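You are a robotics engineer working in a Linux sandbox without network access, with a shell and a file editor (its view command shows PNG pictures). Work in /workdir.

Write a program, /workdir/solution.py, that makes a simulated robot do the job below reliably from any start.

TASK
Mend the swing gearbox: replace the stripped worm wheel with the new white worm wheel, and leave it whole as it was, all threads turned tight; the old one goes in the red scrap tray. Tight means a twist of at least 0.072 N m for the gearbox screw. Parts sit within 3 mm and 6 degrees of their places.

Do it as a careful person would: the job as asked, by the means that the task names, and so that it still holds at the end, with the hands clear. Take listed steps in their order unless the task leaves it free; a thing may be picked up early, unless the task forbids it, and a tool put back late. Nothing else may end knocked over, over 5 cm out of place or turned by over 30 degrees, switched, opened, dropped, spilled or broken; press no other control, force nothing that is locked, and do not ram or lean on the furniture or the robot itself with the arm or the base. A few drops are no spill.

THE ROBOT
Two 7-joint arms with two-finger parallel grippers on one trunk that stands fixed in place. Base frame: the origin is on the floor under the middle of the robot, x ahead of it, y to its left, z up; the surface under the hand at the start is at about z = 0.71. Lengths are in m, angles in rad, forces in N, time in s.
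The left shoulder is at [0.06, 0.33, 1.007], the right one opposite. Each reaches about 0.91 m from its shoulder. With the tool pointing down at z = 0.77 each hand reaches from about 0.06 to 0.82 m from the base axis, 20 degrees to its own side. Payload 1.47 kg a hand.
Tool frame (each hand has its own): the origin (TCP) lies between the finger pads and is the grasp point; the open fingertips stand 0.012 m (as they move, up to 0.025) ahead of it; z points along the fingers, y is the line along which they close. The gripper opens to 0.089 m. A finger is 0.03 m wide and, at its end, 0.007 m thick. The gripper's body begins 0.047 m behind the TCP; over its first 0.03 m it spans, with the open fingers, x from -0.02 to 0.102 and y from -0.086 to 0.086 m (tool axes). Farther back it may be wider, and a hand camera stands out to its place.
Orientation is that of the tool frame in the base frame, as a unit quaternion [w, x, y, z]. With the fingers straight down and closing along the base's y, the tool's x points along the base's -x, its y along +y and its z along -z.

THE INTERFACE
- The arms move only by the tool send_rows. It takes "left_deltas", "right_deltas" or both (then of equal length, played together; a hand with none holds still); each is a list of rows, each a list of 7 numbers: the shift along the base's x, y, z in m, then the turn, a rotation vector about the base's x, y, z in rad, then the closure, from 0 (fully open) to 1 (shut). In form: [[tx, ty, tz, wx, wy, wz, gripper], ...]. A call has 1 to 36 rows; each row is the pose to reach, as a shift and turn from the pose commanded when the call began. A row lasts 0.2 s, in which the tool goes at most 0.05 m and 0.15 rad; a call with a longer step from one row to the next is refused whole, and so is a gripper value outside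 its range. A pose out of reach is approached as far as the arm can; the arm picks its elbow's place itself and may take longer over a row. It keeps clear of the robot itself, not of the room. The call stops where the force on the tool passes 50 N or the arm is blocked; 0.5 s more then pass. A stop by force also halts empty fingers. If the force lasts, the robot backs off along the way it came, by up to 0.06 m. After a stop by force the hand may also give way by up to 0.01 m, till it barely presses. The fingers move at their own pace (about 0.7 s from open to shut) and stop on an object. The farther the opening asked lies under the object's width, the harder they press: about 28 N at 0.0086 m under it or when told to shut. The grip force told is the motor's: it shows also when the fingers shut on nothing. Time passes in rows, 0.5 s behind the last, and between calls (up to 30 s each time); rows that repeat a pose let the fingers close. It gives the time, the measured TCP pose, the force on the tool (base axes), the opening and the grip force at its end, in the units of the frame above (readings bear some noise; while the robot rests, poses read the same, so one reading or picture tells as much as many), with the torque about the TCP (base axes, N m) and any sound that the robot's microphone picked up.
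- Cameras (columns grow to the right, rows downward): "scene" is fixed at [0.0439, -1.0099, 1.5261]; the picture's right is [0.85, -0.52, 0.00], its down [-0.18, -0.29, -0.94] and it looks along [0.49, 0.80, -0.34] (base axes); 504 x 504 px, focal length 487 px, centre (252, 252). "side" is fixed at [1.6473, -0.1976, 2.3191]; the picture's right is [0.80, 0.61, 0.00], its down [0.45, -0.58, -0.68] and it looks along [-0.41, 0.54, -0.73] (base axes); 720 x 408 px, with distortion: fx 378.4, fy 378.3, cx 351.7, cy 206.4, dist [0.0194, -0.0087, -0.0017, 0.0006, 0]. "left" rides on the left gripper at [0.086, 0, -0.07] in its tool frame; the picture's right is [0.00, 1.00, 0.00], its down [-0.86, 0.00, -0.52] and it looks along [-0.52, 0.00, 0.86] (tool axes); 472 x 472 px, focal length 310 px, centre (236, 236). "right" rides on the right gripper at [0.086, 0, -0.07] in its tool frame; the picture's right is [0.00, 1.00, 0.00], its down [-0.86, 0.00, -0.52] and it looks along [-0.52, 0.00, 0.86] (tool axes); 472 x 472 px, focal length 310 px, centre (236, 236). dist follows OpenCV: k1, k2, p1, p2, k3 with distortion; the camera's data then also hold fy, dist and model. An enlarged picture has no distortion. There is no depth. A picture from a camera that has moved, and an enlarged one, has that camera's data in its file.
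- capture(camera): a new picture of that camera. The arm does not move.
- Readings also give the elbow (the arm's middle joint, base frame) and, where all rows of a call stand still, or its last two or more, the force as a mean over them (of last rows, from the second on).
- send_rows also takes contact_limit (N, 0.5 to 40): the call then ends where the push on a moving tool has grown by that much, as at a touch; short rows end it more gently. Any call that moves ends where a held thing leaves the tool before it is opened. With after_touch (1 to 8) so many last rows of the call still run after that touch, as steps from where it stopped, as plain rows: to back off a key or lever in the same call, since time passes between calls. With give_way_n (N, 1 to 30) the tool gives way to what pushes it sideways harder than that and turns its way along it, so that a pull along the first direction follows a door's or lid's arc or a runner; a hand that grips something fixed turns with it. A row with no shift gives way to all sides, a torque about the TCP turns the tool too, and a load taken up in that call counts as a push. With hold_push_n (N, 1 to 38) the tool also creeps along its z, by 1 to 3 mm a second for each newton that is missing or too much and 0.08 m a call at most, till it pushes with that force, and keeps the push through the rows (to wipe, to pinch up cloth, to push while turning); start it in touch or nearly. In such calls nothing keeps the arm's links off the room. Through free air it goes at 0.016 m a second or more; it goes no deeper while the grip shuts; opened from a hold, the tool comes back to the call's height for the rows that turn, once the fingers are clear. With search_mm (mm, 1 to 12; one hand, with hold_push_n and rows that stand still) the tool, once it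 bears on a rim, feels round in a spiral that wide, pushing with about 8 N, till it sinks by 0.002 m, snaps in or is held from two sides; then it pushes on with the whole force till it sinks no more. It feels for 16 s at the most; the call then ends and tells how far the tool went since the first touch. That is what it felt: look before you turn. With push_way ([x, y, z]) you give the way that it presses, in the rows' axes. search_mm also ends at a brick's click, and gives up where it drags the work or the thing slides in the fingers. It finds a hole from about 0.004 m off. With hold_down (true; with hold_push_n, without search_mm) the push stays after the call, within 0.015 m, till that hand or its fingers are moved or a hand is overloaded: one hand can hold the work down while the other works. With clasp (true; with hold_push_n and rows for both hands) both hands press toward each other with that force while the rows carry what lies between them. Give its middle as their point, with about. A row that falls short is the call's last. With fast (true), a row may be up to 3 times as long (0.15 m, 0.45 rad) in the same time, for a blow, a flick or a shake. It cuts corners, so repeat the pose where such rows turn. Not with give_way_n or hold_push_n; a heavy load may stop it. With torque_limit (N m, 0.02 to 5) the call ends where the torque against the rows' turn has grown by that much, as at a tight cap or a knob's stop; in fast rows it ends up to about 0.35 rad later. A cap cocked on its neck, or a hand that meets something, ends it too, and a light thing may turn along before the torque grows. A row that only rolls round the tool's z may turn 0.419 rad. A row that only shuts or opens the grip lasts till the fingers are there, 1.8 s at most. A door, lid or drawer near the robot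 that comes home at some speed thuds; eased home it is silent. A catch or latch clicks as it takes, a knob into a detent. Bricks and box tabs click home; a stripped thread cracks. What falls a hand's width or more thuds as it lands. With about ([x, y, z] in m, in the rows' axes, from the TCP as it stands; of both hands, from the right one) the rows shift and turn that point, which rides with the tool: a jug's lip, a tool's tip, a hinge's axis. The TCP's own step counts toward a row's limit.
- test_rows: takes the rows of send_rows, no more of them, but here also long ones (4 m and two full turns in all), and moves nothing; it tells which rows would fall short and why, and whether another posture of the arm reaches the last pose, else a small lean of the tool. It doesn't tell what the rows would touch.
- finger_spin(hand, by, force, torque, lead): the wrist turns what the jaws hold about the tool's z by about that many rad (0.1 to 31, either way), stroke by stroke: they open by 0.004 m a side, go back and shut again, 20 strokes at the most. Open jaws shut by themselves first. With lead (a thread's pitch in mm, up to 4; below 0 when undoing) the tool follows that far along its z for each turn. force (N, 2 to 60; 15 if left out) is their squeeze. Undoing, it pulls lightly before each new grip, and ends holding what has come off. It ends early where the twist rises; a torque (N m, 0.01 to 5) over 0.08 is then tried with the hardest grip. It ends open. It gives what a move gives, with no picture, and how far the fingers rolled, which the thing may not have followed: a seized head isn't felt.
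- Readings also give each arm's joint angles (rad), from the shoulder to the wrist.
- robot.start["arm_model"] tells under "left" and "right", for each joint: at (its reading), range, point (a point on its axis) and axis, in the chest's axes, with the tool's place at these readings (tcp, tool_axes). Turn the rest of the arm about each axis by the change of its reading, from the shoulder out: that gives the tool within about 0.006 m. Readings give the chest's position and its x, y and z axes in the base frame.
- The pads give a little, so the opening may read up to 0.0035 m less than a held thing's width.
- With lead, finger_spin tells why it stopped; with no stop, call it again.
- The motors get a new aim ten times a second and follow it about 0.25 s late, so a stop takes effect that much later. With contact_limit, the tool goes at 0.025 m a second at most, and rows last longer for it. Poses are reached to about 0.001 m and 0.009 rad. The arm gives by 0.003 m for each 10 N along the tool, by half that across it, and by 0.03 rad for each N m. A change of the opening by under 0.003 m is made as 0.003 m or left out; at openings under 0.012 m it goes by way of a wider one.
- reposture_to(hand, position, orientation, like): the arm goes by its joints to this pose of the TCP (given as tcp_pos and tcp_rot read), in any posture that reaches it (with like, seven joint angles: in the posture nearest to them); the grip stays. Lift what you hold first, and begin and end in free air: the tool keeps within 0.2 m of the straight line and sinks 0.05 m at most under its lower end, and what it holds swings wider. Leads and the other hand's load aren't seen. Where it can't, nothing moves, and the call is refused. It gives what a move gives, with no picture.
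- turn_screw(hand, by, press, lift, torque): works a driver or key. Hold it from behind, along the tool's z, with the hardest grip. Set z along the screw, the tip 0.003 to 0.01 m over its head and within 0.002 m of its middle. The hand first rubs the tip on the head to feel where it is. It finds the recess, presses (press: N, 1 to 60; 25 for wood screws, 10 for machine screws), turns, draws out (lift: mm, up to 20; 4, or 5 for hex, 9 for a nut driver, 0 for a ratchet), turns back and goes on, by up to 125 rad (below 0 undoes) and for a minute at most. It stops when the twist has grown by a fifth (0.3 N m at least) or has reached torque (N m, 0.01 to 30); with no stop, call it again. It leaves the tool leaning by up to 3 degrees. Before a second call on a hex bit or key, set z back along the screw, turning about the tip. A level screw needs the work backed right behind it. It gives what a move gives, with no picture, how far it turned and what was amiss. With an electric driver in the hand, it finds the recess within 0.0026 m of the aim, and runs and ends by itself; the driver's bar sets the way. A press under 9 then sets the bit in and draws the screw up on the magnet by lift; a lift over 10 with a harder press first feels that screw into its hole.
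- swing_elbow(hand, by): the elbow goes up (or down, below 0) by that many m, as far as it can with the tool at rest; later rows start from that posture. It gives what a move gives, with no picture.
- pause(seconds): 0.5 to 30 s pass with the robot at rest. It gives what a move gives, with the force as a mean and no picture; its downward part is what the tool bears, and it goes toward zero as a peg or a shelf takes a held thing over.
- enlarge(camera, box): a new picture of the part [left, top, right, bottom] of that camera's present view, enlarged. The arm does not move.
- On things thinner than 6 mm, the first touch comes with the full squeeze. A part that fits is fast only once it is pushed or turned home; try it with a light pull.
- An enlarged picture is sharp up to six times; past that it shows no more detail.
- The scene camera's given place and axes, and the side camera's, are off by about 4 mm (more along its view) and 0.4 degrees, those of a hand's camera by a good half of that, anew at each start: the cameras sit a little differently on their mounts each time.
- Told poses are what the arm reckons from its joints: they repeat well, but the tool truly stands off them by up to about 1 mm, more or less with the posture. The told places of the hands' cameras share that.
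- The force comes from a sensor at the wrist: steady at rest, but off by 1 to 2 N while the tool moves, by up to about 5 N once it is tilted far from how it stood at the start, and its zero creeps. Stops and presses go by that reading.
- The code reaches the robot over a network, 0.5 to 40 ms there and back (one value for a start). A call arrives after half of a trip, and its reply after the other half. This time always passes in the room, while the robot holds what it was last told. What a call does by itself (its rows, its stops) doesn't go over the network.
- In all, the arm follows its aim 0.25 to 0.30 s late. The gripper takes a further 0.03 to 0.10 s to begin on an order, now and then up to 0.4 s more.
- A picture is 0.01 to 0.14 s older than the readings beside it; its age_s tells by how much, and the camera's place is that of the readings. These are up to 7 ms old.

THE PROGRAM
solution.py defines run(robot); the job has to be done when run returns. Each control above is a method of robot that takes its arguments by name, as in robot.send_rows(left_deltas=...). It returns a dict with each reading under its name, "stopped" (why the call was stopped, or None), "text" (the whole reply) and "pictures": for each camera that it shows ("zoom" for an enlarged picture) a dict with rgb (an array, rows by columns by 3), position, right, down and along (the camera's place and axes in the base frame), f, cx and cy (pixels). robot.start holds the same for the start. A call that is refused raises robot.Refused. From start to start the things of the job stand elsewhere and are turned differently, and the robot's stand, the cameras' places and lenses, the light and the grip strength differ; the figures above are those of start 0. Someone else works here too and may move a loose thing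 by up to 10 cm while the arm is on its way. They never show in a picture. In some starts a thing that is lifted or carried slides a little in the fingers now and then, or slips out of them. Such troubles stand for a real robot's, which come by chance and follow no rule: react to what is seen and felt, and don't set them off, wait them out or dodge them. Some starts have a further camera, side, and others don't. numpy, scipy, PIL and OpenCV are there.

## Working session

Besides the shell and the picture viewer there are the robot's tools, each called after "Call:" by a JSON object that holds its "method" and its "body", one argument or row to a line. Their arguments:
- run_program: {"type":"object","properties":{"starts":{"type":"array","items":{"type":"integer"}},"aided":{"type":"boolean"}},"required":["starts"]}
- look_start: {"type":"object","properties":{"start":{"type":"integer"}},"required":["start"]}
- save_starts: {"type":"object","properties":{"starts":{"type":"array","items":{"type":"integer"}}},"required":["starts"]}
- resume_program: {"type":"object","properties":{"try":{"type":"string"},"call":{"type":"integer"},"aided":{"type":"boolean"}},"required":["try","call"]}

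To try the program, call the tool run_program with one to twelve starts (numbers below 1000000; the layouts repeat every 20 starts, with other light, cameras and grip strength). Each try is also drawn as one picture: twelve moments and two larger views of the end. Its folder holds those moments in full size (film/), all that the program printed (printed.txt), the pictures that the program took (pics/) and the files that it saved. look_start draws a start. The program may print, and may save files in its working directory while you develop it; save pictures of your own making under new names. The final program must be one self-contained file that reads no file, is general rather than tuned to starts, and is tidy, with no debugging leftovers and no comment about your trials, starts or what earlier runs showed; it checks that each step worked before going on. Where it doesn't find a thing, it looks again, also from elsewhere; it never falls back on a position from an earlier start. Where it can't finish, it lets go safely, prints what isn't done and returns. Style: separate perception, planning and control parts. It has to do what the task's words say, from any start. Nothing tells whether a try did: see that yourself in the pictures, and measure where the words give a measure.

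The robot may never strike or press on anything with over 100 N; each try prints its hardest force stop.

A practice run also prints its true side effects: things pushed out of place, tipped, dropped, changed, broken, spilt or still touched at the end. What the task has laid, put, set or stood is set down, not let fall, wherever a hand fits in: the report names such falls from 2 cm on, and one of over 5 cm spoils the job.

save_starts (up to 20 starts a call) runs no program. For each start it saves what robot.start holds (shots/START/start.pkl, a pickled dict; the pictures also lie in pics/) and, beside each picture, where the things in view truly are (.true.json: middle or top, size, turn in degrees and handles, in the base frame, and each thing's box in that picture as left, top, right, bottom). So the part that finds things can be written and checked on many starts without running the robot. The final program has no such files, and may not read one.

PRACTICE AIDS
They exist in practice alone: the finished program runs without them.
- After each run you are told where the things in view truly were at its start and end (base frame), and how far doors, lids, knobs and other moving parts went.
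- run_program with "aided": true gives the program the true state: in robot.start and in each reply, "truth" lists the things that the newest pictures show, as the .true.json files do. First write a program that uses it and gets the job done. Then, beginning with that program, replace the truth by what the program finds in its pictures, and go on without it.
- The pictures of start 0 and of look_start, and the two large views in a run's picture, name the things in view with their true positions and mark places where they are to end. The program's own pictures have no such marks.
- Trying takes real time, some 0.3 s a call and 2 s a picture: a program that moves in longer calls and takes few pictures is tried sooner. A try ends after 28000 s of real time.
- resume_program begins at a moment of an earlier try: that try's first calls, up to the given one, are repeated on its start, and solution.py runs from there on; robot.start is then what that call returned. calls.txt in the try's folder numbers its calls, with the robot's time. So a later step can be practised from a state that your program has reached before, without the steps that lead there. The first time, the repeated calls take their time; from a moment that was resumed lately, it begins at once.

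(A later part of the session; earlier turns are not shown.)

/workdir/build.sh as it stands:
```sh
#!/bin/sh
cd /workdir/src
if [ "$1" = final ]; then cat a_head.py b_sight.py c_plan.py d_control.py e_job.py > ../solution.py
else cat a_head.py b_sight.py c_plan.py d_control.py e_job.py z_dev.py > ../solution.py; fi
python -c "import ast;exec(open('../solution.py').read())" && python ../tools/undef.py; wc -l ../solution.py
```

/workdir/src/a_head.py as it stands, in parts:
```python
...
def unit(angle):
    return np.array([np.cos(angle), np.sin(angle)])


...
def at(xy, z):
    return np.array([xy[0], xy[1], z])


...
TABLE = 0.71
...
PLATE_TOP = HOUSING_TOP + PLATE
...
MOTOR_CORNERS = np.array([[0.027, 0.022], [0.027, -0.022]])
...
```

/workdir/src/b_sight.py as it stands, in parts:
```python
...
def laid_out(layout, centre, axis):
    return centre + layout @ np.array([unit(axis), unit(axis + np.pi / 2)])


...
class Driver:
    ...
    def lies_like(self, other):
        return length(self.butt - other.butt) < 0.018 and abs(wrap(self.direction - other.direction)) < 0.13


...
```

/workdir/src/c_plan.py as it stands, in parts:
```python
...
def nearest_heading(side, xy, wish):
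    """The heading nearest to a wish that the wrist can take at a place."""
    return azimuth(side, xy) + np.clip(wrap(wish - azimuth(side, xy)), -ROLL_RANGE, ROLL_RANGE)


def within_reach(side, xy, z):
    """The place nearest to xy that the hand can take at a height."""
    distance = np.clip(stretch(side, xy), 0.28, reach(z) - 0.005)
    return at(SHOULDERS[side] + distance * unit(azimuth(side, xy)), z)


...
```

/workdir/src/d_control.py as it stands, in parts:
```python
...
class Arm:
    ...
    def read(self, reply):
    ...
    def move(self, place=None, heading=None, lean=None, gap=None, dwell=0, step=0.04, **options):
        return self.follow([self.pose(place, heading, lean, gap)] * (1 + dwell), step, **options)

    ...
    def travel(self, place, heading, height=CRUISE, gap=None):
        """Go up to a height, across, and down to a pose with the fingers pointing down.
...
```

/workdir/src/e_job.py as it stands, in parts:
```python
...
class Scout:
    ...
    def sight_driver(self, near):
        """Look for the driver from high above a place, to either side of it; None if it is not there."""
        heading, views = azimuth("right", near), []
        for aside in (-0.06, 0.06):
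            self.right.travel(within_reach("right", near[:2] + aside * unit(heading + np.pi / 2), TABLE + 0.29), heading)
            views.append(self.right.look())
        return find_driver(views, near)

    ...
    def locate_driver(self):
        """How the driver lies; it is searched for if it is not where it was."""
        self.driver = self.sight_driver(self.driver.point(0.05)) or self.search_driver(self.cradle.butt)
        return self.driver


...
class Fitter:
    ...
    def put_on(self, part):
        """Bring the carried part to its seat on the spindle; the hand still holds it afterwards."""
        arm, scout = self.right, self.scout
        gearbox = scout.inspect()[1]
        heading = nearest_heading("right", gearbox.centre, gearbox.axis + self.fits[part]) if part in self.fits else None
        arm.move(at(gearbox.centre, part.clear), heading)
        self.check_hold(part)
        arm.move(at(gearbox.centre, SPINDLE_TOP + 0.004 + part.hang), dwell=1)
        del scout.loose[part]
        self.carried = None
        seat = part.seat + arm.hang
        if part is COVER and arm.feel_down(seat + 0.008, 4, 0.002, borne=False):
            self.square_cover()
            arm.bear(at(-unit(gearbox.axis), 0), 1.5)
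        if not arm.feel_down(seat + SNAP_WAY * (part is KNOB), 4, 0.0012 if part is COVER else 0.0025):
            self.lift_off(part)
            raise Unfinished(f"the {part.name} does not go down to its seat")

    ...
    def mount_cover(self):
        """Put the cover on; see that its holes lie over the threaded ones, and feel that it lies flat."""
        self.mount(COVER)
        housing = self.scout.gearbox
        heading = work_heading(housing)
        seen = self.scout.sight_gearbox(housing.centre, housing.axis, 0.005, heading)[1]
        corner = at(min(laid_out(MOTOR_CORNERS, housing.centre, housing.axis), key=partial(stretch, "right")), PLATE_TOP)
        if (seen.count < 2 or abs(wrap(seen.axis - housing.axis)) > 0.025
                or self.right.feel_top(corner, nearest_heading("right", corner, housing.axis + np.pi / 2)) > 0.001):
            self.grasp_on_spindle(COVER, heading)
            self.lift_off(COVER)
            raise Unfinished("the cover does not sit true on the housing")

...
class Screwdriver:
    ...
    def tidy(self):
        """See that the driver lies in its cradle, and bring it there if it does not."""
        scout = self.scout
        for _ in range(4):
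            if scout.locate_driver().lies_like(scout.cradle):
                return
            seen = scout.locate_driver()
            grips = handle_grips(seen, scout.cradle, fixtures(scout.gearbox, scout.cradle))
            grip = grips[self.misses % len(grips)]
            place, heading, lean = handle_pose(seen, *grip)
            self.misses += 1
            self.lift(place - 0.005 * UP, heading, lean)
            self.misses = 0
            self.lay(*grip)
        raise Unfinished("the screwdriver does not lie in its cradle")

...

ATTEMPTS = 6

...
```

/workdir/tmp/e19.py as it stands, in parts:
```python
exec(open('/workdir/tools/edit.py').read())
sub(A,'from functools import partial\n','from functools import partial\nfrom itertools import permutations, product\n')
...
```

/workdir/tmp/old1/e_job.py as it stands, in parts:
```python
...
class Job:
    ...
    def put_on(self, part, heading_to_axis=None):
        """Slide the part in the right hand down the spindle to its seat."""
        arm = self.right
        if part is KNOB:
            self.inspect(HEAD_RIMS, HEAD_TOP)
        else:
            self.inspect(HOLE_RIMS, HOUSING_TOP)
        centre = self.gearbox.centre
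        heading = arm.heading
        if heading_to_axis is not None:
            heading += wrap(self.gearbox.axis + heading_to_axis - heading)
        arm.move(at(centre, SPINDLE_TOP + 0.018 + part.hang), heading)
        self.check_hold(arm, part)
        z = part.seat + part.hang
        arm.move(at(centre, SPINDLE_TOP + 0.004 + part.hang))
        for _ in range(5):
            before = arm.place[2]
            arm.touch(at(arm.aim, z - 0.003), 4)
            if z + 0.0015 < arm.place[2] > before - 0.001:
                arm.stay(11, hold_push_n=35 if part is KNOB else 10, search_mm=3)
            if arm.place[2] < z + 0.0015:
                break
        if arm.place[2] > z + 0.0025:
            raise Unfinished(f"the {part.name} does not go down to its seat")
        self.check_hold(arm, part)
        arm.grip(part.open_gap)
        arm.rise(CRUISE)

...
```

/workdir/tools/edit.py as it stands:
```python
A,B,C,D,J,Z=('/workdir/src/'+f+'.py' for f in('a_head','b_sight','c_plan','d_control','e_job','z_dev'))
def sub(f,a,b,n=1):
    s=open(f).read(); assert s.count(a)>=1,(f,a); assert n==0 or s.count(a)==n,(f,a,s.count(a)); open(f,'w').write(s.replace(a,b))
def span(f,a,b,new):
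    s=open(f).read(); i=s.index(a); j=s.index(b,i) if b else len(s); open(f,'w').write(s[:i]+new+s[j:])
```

```bash
cd /workdir && cp -r src tmp/src_052 && cat > tmp/e20.py <<'EOF'
exec(open('/workdir/tools/edit.py').read())
sub(J, """            if scout.locate_driver().lies_like(scout.cradle):
                return
            seen = scout.locate_driver()
""", """            seen = scout.locate_driver()
            if seen.lies_like(scout.cradle):
                return
""")
sub(J, "ATTEMPTS = 6", "ATTEMPTS = 10")
EOF
python tmp/e20.py && ./build.sh && grep -n "0.051" src/*.py && awk 'length>120 {print FILENAME": "FNR": "length}' src/[a-e]*.py; cat src/z_dev.py
```

```text
undefined [] unused ['persistent_id', 'persistent_load']
2400 ../solution.py
src/b_sight.py:338:        return (self.cap + self.neck) / 2 + (along - 0.051) * self.way
src/e_job.py: 125: 121
src/e_job.py: 535: 121
src/e_job.py: 568: 121


# ------------------------------- development tail -------------------------------
import pickle, traceback, sys, time
RESUME=None      # (run folder, step index)
SLIP_STOP=False
STOP_AFTER=None  # last step index to do
np.set_printoptions(precision=4, suppress=True, linewidth=200)
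def _stack(depth):
    f=sys._getframe(depth); names=[]; part=None
    while f:
        n=f.f_code.co_name
        if f.f_code.co_filename==_stack.__code__.co_filename and n not in('run','call','follow','move','look','<lambda>','<listcomp>','<genexpr>','_run','wrapped','tried','attempt','d_tried','d_attempt'): names.append(n)
        if part is None and isinstance(f.f_locals.get('part'),Part): part=f.f_locals['part'].name
        f=f.f_back
    return '>'.join(names[::-1])+(f'[{part}]' if part else '')
class Logged:
    SKIP=('time_s','left_','right_','chest','right joints','left joints','head pan')
    def __init__(s,robot):
        s.r=robot; s.start=robot.start; s.Refused=robot.Refused; s.f=open('log.txt','w'); s.n=0; s.known={}; s.where=''; s.truth=None; s.job=None; s.screws=None
    def note(s,*a): print('##',*a,file=s.f,flush=True)
    def watch(s,truth):
        for t in truth or []:
            if 'centre' in t and 'yaw' in t and t['name']!='gearbox screw':
                o=s.known.get(t['name'])
                if o is None or np.linalg.norm(np.array(o['centre'])-t['centre'])>0.0025 or abs(o.get('tilt',0)-t.get('tilt',0))>1 or abs(o['yaw']-t['yaw'])>2:
                    s.note('truth',t['name'],t['centre'],t.get('yaw'),t.get('tilt')); s.known[t['name']]=t
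        sc=sorted((t['centre'],t['tilt']) for t in truth or [] if t['name']=='gearbox screw')
        if sc and sc!=s.screws: s.note('truth screws',*[f"{c} {t}" for c,t in sc]); s.screws=sc
    def __getattr__(s,name):
        fn=getattr(s.r,name)
        def call(**kw):
            w=_stack(1)
            if w!=s.where: print('>>',w,file=s.f); s.where=w
            try: d=fn(**kw)
            except s.Refused as e: s.n+=1; print(s.n,'REFUSED',name,e,file=s.f,flush=True); raise
            s.n+=1
            side='left' if ('left_deltas' in kw or kw.get('hand')=='left' or kw.get('camera')=='left') else 'right'
            ex=' | '.join(l for l in d.get('text','').split('\n') if not l.startswith(s.SKIP) and not l.startswith('stops so far')).replace("the force on the tool changed by as much as was asked; the commanded pose now lies on the row's line, as far along as the tool got",'touch')
            opts={k:(len(v) if k.endswith('deltas') else v) for k,v in kw.items() if k not in('hand','camera','position','orientation','like')}
            if side+'_tcp_pos' in d:
                q=d[side+'_tcp_rot']; h=bearing(Rotation.from_quat([*q[1:],q[0]]).as_matrix()[:,0]); J=d[side+'_joint angles']
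                print(s.n,f"{d['time_s']:.0f}",name[:5],side[0],*d[side+'_tcp_pos'],f'h{h:.3f}','F',*d[side+'_ft_force'],'Tz',d[side+'_torque'][2],'o',d[side+'_opening'],'J',round(J[0],1),round(J[4],1),round(J[6],2),' '.join(f"{k.replace('left_deltas','n').replace('right_deltas','n')}={v}" for k,v in opts.items()),ex[:400],file=s.f,flush=True)
            else: print(s.n,name,side[0],ex[:300] if name=='test_rows' else '',file=s.f,flush=True)
            if name in('capture','enlarge'):
                arm=getattr(s.job,side); s.truth=d.get('truth')
                for p in d['pictures'].values():
                    q={k:v for k,v in p.items() if k!='rgb'}
                    q['position']=q['position']-arm.level*UP
                    q.update(truth=d.get('truth'),label=w,side=side,tcp=arm.place,axes=arm.axes,opening=arm.opening,gains=arm.camera.gains,mount=arm.camera.mount)
                    pickle.dump(q,open(f'p{s.n:03d}.pkl','wb')); cv2.imwrite(f'p{s.n:03d}.png',p['rgb'][:,:,::-1])
                s.watch(d.get('truth'))
            return d
        return call
def _names(robot):
    n={k:v for k,v in globals().items() if isinstance(v,Part) or (isinstance(v,type) and v.__module__==Job.__module__)}
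    n.update(robot=robot,Refused=robot.Refused); return n
def _save(job,robot,path):
    ids={id(v):k for k,v in _names(robot).items()}
    class P(pickle.Pickler):
        def persistent_id(s,o): return ids.get(id(o))
    for a in (job.left,job.right): a.reply={k:v for k,v in a.reply.items() if k not in('pictures',)}
    P(open(path,'wb')).dump((robot.n,job))
def _load(robot,path):
    names=_names(robot)
    class U(pickle.Unpickler):
        def persistent_load(s,k): return names[k]
    return U(open(path,'rb')).load()
def experiment(job,robot): return False
def run(robot):
    robot=Logged(robot); robot.watch(robot.start.get('truth')); G=globals()
    def spy(owner,name,extra=None):
        fn=owner[name] if isinstance(owner,dict) else getattr(owner,name)
        def wrapped(*a,**k):
            r=fn(*a,**k); robot.note(name,str(extra(a,r) if extra else r).replace('array','').replace('np.float64','').replace('\n','').replace('  ',' ')[:260]); return r
        if isinstance(owner,dict): owner[name]=wrapped
        else: setattr(owner,name,wrapped)
    for n in ('find_part','find_tray','find_driver','find_tip','crossing','find_edge','find_lying','find_oddments'): spy(G,n)
    spy(G,'find_pattern',lambda a,r: f"{r.centre} {r.axis:.4f} sc {r.scores.round(2)} off {(1000*np.linalg.norm(r.places-r.holes,axis=1)).round(1)}")
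    spy(Screws,'spin',lambda a,r: (a[1:],{k:round(1000*v,1) for k,v in a[0].scout.lifts.items()}))
    spy(Arm,'feel_top'); spy(Screwdriver,'measure_tip',lambda a,r:a[0].tip); spy(Arm,'bear',lambda a,r:a[0].force-a[0].unloaded); spy(Screwdriver,'tighten'); spy(Camera,'calibrate',lambda a,r:(r,a[0].mount)); spy(Arm,'feel_down',lambda a,r:(r,round(1000*(a[0].place[2]-a[1]),1)))
    def d_tried(self,action):
        try: action()
        except self.troubles as trouble:
            robot.where0=robot.where; robot.note('TROUBLE',trouble); print(f'call {robot.n} {robot.where}: {trouble}')
            for arm in (self.right,self.left): arm.look()
            if isinstance(trouble,Slipped) and SLIP_STOP and (self.fitter.carried or self.screws.carried is not None or 'tighten' not in robot.where0):
                _save(self,robot,'state99.pkl'); robot.note('STEP',99,'after call',robot.n)
                arm=self.left if 'left hand' in str(trouble) else self.right
                arm.stay(5); xy=arm.place[:2].copy()
                (self.right if arm is self.left else self.left).rest()
                for place,heading in list(lookouts(arm.side,xy))[:3]: arm.travel(place,heading); arm.look()
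                raise Exception('slip stop')
            return False
        return True
    Job.tried=d_tried
    first=0
    if RESUME:
        first=RESUME[1]; robot.n,job=_load(robot,f'/workdir/runs/{RESUME[0]}/state{first}.pkl')
    else: job=Job(robot)
    robot.job=job
    for a in (job.left,job.right):
        if np.ndim(a.unloaded)==0: a.unloaded=a.force; a.hang=0.034
    if not hasattr(job.scout,'cradle'): job.scout.cradle=job.driver.__dict__.get('cradle') or job.scout.driver; job.driver.tip=DRIVER_REACH*UP
    if not hasattr(job,'gleaner'):
        job.gleaner=job.fitter.gleaner=job.screws.gleaner=Gleaner(job.scout)
        for st in job.scout.loose.values(): st.fallen=not st.gauged
    if not hasattr(job.driver,'misses'): job.driver.misses=0; job.driver.taken=True
    if RESUME and RESUME[1]==99: job.let_go()
    if RESUME and len(RESUME)>2: first=RESUME[2]
    attempt=Job.attempt; count=[first]
    def d_attempt(self,step):
        robot.note('STEP',count[0],'after call',robot.n); _save(self,robot,f'state{count[0]}.pkl'); count[0]+=1
        return attempt(self,step)
    Job.attempt=d_attempt
    try:
        if not experiment(job,robot): job.run(job.steps()[first:None if STOP_AFTER is None else STOP_AFTER+1])
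    except Exception as e: robot.note('CRASH',traceback.format_exc()); print('CRASH',repr(e),robot.n,robot.where)
    print('calls',robot.n,'cpu %.0f'%time.process_time())
```

```bash
cd /workdir && grep -n "class Driver" -A75 src/b_sight.py
```

```text
326:class Driver:
327-    """The screwdriver as it lies, by the middles of the two blue ends of its handle."""
328-    cap: np.ndarray
329-    neck: np.ndarray
330-
331-    def __post_init__(self):
332-        self.misfit = abs(length(self.neck - self.cap) - 0.081)
333-        self.way = (self.neck - self.cap) / length(self.neck - self.cap)
334-        self.butt, self.direction = self.point(0)[:2], bearing(self.way)
335-        self.slope = np.arcsin(-self.way[2]) * (abs(self.way[2]) > 0.25)
336-
337-    def point(self, along):
338-        return (self.cap + self.neck) / 2 + (along - 0.051) * self.way
339-
340-    def cradled(self):
341-        """The driver at the same place, but at just the height that it has in its cradle."""
342-        return Driver(at(self.cap, DRIVER_AXIS), at(self.neck, DRIVER_AXIS))
343-
344-    def lies_like(self, other):
345-        return length(self.butt - other.butt) < 0.018 and abs(wrap(self.direction - other.direction)) < 0.13
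346-
347-
348-def find_handles(view, near, within):
349-    """The pairs of blue patches that may be the driver's handle, taken to lie flat, the likeliest first."""
350-    blue = patches(view, Grid(near, within + 0.1, 0.0007), DRIVER_AXIS, "blue", 1.5e-4, 3e-3)
351-    found = []
352-    for cap, neck in permutations(blue, 2):
353-        span = neck.mean(axis=0) - cap.mean(axis=0)
354-        if 0.035 < length(span) < 0.15 and np.std(neck @ span) > np.std(cap @ span):
355-            found.append(Driver(at(cap.mean(axis=0), DRIVER_AXIS), at(neck.mean(axis=0), DRIVER_AXIS)))
356-    return sorted(found, key=lambda driver: driver.misfit)[:3]
357-
358-
359-def find_driver(views, near):
360-    """The screwdriver on which two views agree, or None; one that is propped up has an end on the bench."""
361-    def hovering(driver):
362-        return abs(min(driver.point(0.2)[2], driver.cap[2] - 0.015) - TABLE)
363-
364-    for one, other in product(*(find_handles(view, near, 0.1) for view in views)):
365-        for ends in permutations((other.cap, other.neck)):
366-            seen = Driver(*(crossing(list(zip(views, end))) for end in zip((one.cap, one.neck), ends)))
367-            if seen.misfit < 0.012 and TABLE < seen.point(0.05)[2] < TABLE + 0.17:
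368-                return min(seen, Driver(seen.neck, seen.cap), key=hovering) if seen.slope else seen
369-    return None
370-
371-
372-def find_tip(view, near):
373-    """The pixel of the driver's tip, or None: where its shaft, rising from the picture's foot, ends."""
374-    half = round(SHAFT_RADIUS / view.grain(near))
375-    downward, across = np.abs(np.gradient(np.log(blur(view.image.mean(axis=2), 1.5) + 0.03)))
376-    sides = np.sqrt(np.roll(across, half, axis=1) * np.roll(across, -half, axis=1))
377-    stretch = cv2.blur(sides, (1, 2 * half + 1))
378-    ending = np.roll(stretch, -half, axis=0) - np.roll(stretch, half, axis=0)
379-    scores = np.sqrt(ending.clip(0) * cv2.blur(downward, (2 * half - 1, 1)))
380-    rows, columns = np.indices(scores.shape)
381-    expected = view.pixel(near)
382-    scores[np.hypot(columns - expected[0], rows - expected[1]) > 4 * half] = 0
383-    row, column = np.unravel_index(np.argmax(scores), scores.shape)
384-    return np.array([column, row]) if scores[row, column] > 0.012 else None
385-
386-
387-def clutter(view, grid):
388-    """For each cell, 1 where the bench shows colour or edges, 0 where it is bare, between if unseen."""
389-    image, covered = view.from_above(grid, TABLE)
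390-    edges = np.hypot(*np.gradient(np.log(blur(image.mean(axis=2), 0.7) + 0.05))) > 0.08
391-    return np.where(covered, edges | ~colour_mask(image, "grey"), 0.15)
392-
```

```bash
cd /workdir && cat > tmp/e21.py <<'EOF'
exec(open('/workdir/tools/edit.py').read())
sub(B, "(along - 0.051) * self.way", "(along - 0.053) * self.way")
sub(J, """            self.right.travel(within_reach("right", near[:2] + aside * unit(heading + np.pi / 2), TABLE + 0.29), heading)
""", """            place = within_reach("right", near[:2] + aside * unit(heading + np.pi / 2), TABLE + 0.29)
            self.right.travel(place, heading)
""")
sub(J, """        heading = nearest_heading("right", gearbox.centre, gearbox.axis + self.fits[part]) if part in self.fits else None
        arm.move(at(gearbox.centre, part.clear), heading)
""", """        heading = arm.heading
        if part in self.fits:
            heading = nearest_heading("right", gearbox.centre, gearbox.axis + self.fits[part])
        arm.move(at(gearbox.centre, part.clear), heading)
""")
sub(J, """        corner = at(min(laid_out(MOTOR_CORNERS, housing.centre, housing.axis), key=partial(stretch, "right")), PLATE_TOP)
""", """        corners = laid_out(MOTOR_CORNERS, housing.centre, housing.axis)
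        corner = at(min(corners, key=partial(stretch, "right")), PLATE_TOP)
""")
EOF
python tmp/e21.py && ./build.sh && cat src/d_control.py
```

```text
undefined [] unused ['persistent_id', 'persistent_load']
2404 ../solution.py

# ---------------------------------------------------------------------------------------------
# Control
# ---------------------------------------------------------------------------------------------

class Arm:
    """One arm with its gripper and camera.

    The pose that it is meant to have is a place (aim), a heading, a lean and the fingers' gap.
    Rows count from the pose that the robot holds as commanded; origin is the reckoning of that.
    level is how much too high the robot tells the hand's places, and hang is how far the foot of
    what the hand holds lies under the grasp point.
    """

    def __init__(self, robot, side):
        self.robot, self.side = robot, side
        self.camera = Camera(robot.start["pictures"][side])
        self.level = self.hang = self.heading = 0.0
        self.read(robot.start)
        self.gap = min(self.opening + 0.0005, FULL_GAP)
        self.unloaded = self.force
        self.sync()

    def read(self, reply):
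        self.reply = reply
        w, x, y, z = reply[self.side + "_tcp_rot"]
        self.place = reply[self.side + "_tcp_pos"] - self.level * UP
        self.axes = Rotation.from_quat([x, y, z, w]).as_matrix()
        self.force = np.array(reply.get(self.side + "_mean force", reply[self.side + "_ft_force"]))
        self.twist = reply[self.side + "_torque"][2]
        self.opening = reply[self.side + "_opening"]
        self.joints = np.array(reply[self.side + "_joint angles"])
        self.roll = self.joints[6]

    def measured(self):
        """The place, heading and lean as read; the wrist's roll tells which way round it stands."""
        pivot = np.cross(-UP, self.axes[:, 2])
        lean = pivot / max(length(pivot), 1e-9) * np.arctan2(length(pivot), -self.axes[2, 2])
        near = self.heading
        if length(lean) < 0.3:
            near = azimuth(self.side, self.place) + (self.roll if self.side == "left" else -self.roll)
        return self.place, near + wrap(bearing((turn(-lean) @ self.axes)[:, 0]) - near), lean

    def sync(self):
        self.aim, self.heading, self.lean = self.origin = self.measured()

    def pose(self, place=None, heading=None, lean=None, gap=None):
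        """A pose that is like the present one wherever nothing else is given."""
        return (self.aim if place is None else np.array(place, float),
                self.heading if heading is None else heading,
                self.lean if lean is None else np.array(lean, float),
                self.gap if gap is None else gap)

    def interpolate(self, route, step):
        """Cut a route into poses that lie one row apart."""
        last, poses = self.origin, []
        for place, heading, lean, gap in route:
            shift, roll, tilt = length(place - last[0]), abs(heading - last[1]), length(lean - last[2])
            only_rolls = shift < 0.003 and tilt < 0.01 and length(lean) < 0.01
            count = int(np.ceil(max(1, shift / step, (tilt + roll) / (0.41 if only_rolls else 0.14))))
            for k in range(1, count + 1):
                poses.append((*(a + (b - a) * k / count for a, b in zip(last, (place, heading, lean))), gap))
            last = (place, heading, lean)
        return poses

    def rows(self, poses):
        """Poses as the robot takes them, with each turn continuing the one before."""
        start, spin, rows = tool_axes(*self.origin[1:]), np.zeros(3), []
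        for place, heading, lean, gap in poses:
            short = Rotation.from_matrix(tool_axes(heading, lean) @ start.T).as_rotvec()
            long = short * (1 - 2 * np.pi / max(length(short), 1e-9))
            spin = short if length(short - spin) < length(long - spin) else long
            closure = np.clip(1 - gap / FULL_GAP, 0, 1)
            rows.append([float(value) for value in (*(place - self.origin[0]), *spin, closure)])
        return {self.side + "_deltas": rows}

    def can_follow(self, route):
        return "short" not in self.robot.test_rows(**self.rows(route))["text"]

    def follow(self, route, step=0.04, steady=False, **options):
        """Go along a route; returns why the robot stopped early, if it did.

        Unless steady is set, the hand's readings in free air correct the reckoning.
        """
        poses = self.interpolate(route, step)
        for first in range(0, len(poses), 36):
            batch = poses[first:first + 36]
            self.read(self.robot.send_rows(**self.rows(batch), **options))
            self.aim, self.heading, self.lean, self.gap = batch[-1]
            stopped = self.reply["stopped"]
            if stopped:
                self.sync()
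                if "left the tool" in stopped:
                    raise Slipped(f"what the {self.side} hand held has slipped from it")
                if not options:
                    raise Unfinished(f"the {self.side} arm {stopped}")
                return stopped
            if "out of reach" in self.reply["text"]:
                self.sync()
                if length(self.aim - batch[-1][0]) > 0.004:
                    raise OutOfReach(f"the {self.side} arm does not reach {batch[-1][0].round(3)}")
            else:
                loaded = steady or length(self.force) > 3.5
                trust = 0 if loaded else 0.3 if length(self.place - self.aim) < 0.002 else 1
                self.origin = tuple(a + trust * (b - a) for a, b in zip(batch[-1], self.measured()))
        return None

    def move(self, place=None, heading=None, lean=None, gap=None, dwell=0, step=0.04, **options):
        return self.follow([self.pose(place, heading, lean, gap)] * (1 + dwell), step, **options)

    def rise(self, z, step=0.04):
        self.move(at(self.aim, max(z, self.aim[2])), step=step)

    def stay(self, count, **options):
        """Send rows that stand still."""
        self.read(self.robot.send_rows(**self.rows([(*self.origin, self.gap)] * count), **options))
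        if self.reply["stopped"] or options:
            self.sync()

    def grip(self, gap):
        self.gap = gap
        self.stay(3)

    def touch(self, goal, force, slow=0.011):
        """Go straight toward a goal, the last stretch slowly, till the hand is pushed back.

        Tells whether it was.
        """
        start, heading, lean, _ = self.pose()
        distance = max(length(goal - start), 1e-6)
        way = (goal - start) / distance
        route = [self.pose(goal - short * way) for short in np.arange(0, min(slow, distance), 0.0015)[::-1]]
        stopped = self.follow(route, contact_limit=force)
        if stopped and "on the row's line" in stopped:
            self.origin = (start + way * ((self.place - start) @ way), heading, lean)
            self.aim, self.heading, self.lean = self.origin
        return bool(stopped)

    def feel_down(self, z, force, play, borne=True, rings=2):
        """Lower what the hand holds to a height at which it is borne, or which it only passes.

        Where it catches more than play above, the hand tries a little to one side after the other.
        Tells whether it got there.
        """
        caught, places = np.inf, []
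        while True:
            self.touch(at(self.aim, z - 0.004 * borne), force, slow=np.inf)
            if self.place[2] < z + play:
                return self.place[2] > z - 0.003
            if self.place[2] < caught - 0.0015:
                caught, places = self.place[2], surroundings(self.aim[:2], 0.00095, rings)[1:]
            if not places:
                return False
            free = self.aim[2] + 0.0015
            self.follow([self.pose(at(self.aim, free)), *[self.pose(at(places.pop(0), free))] * 2], steady=True)

    def bear(self, way, force):
        """Shift in small steps till the hand bears on something with a force."""
        for _ in range(5):
            if (self.unloaded - self.force) @ way < force:
                self.move(self.aim + 0.0004 * way, steady=True)

    def feel_top(self, top, heading):
        """Bring the shut fingers down on a thing's top; returns how much higher it is felt."""
        self.travel(top + (FINGERTIP + 0.012) * UP, heading, gap=0)
        if not self.touch(top + (FINGERTIP - 0.008) * UP, 2, slow=0.016):
            raise Missing("the fingers did not meet what they felt for")
        return self.place[2] - FINGERTIP - top[2]

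    def press(self, force, sound):
        """Press down step by step, giving way sideways, till a sound comes or the push is that hard."""
        for _ in range(45):
            if sound in self.reply["text"] or -self.pull > force:
                break
            self.move(self.aim + at(0.0001 * self.force, -0.001), steady=True)
        self.move(self.place + 0.004 * UP, step=0.004, steady=True)

    def draw_up(self, distance, force, step):
        """Pull upward step by step; tells whether the hand rose that far before it took that force."""
        start = self.place[2]
        for _ in range(30):
            if self.place[2] > start + distance or self.pull > force:
                break
            self.move(self.aim + step * UP, steady=True)
        return self.place[2] > start + distance

    @property
    def pull(self):
        """How hard the hand is drawn down, as against its last stop in free air."""
        return self.unloaded[2] - self.force[2]

    def travel(self, place, heading, height=CRUISE, gap=None):
        """Go up to a height, across, and down to a pose with the fingers pointing down.

        The hand goes gently if it is laden, and feels its way where it comes down among the things.
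        """
        upright, step = np.zeros(3), 0.02 if self.laden else 0.04
        start, over = at(self.aim, max(height, self.aim[2])), at(place, max(height, place[2]))
        low = at(place, np.clip(LOW, place[2], over[2]))
        route = [self.pose(start, lean=upright)]
        meanwhile = 0.14 * length(over - start) / step
        partway = heading - np.clip(heading - self.heading, -meanwhile, meanwhile)
        if abs(partway - self.heading) > 0.3:
            route.append(self.pose(start, partway, upright, gap))
        route += [self.pose(over, heading, upright, gap), self.pose(low, heading, upright, gap)]
        self.follow(route, step)
        if low[2] > place[2] and self.move(place, contact_limit=8):
            raise Unfinished(f"something is in the way of the {self.side} hand")
        self.unloaded = self.force

    def rest(self):
        """Go out of the way and take up the plain posture, in two goes if the elbow has swung far."""
        place = RESTS[self.side]
        heading = azimuth(self.side, place)
        with suppress(OutOfReach):
            self.rise(CRUISE)
            if abs(self.joints[2]) > 0.7:
                self.arrange(self.robot.swing_elbow, by=0.2)
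            self.move(place, np.clip(self.heading, heading - 1.5, heading + 1.5), np.zeros(3))
        x, y, z, w = Rotation.from_matrix(tool_axes(heading)).as_quat()
        plain = np.array([-heading if self.side == "left" else heading, 0, 0, 2, 0, 1.3, 0])
        for like in ((self.joints + plain) / 2, plain) if abs(self.joints[0] - plain[0]) > 1.4 else (plain,):
            self.arrange(self.robot.reposture_to, position=place.tolist(), orientation=[w, x, y, z], like=like.tolist())
        if length(self.place - place) > 0.03:
            raise OutOfReach(f"the {self.side} arm does not get out of the way")

    def arrange(self, control, **options):
        """Change the arm's posture with one of the robot's controls, if the robot finds a way."""
        with suppress(self.robot.Refused):
            self.read(control(hand=self.side, **options))
            self.sync()

    @property
    def laden(self):
        return self.gap == 0 and self.opening > 0.003

    def holds(self, width, play=0.0025):
        return self.laden and abs(self.opening - width) < play

    def turn_screw(self, **options):
        self.read(self.robot.turn_screw(hand=self.side, **options))
        self.sync()
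        return self.reply["stopped"] or ""

    def look(self, point=None, radius=None):
        """A view from the hand's camera, enlarged around a point if one is given."""
        if point is None:
            picture = self.robot.capture(camera=self.side)["pictures"][self.side]
        else:
            box = self.camera.box_around((point - self.place) @ self.axes, radius)
            picture = self.robot.enlarge(camera=self.side, box=box)["pictures"]["zoom"]
        return self.camera.view({**picture, "position": picture["position"] - self.level * UP})
```

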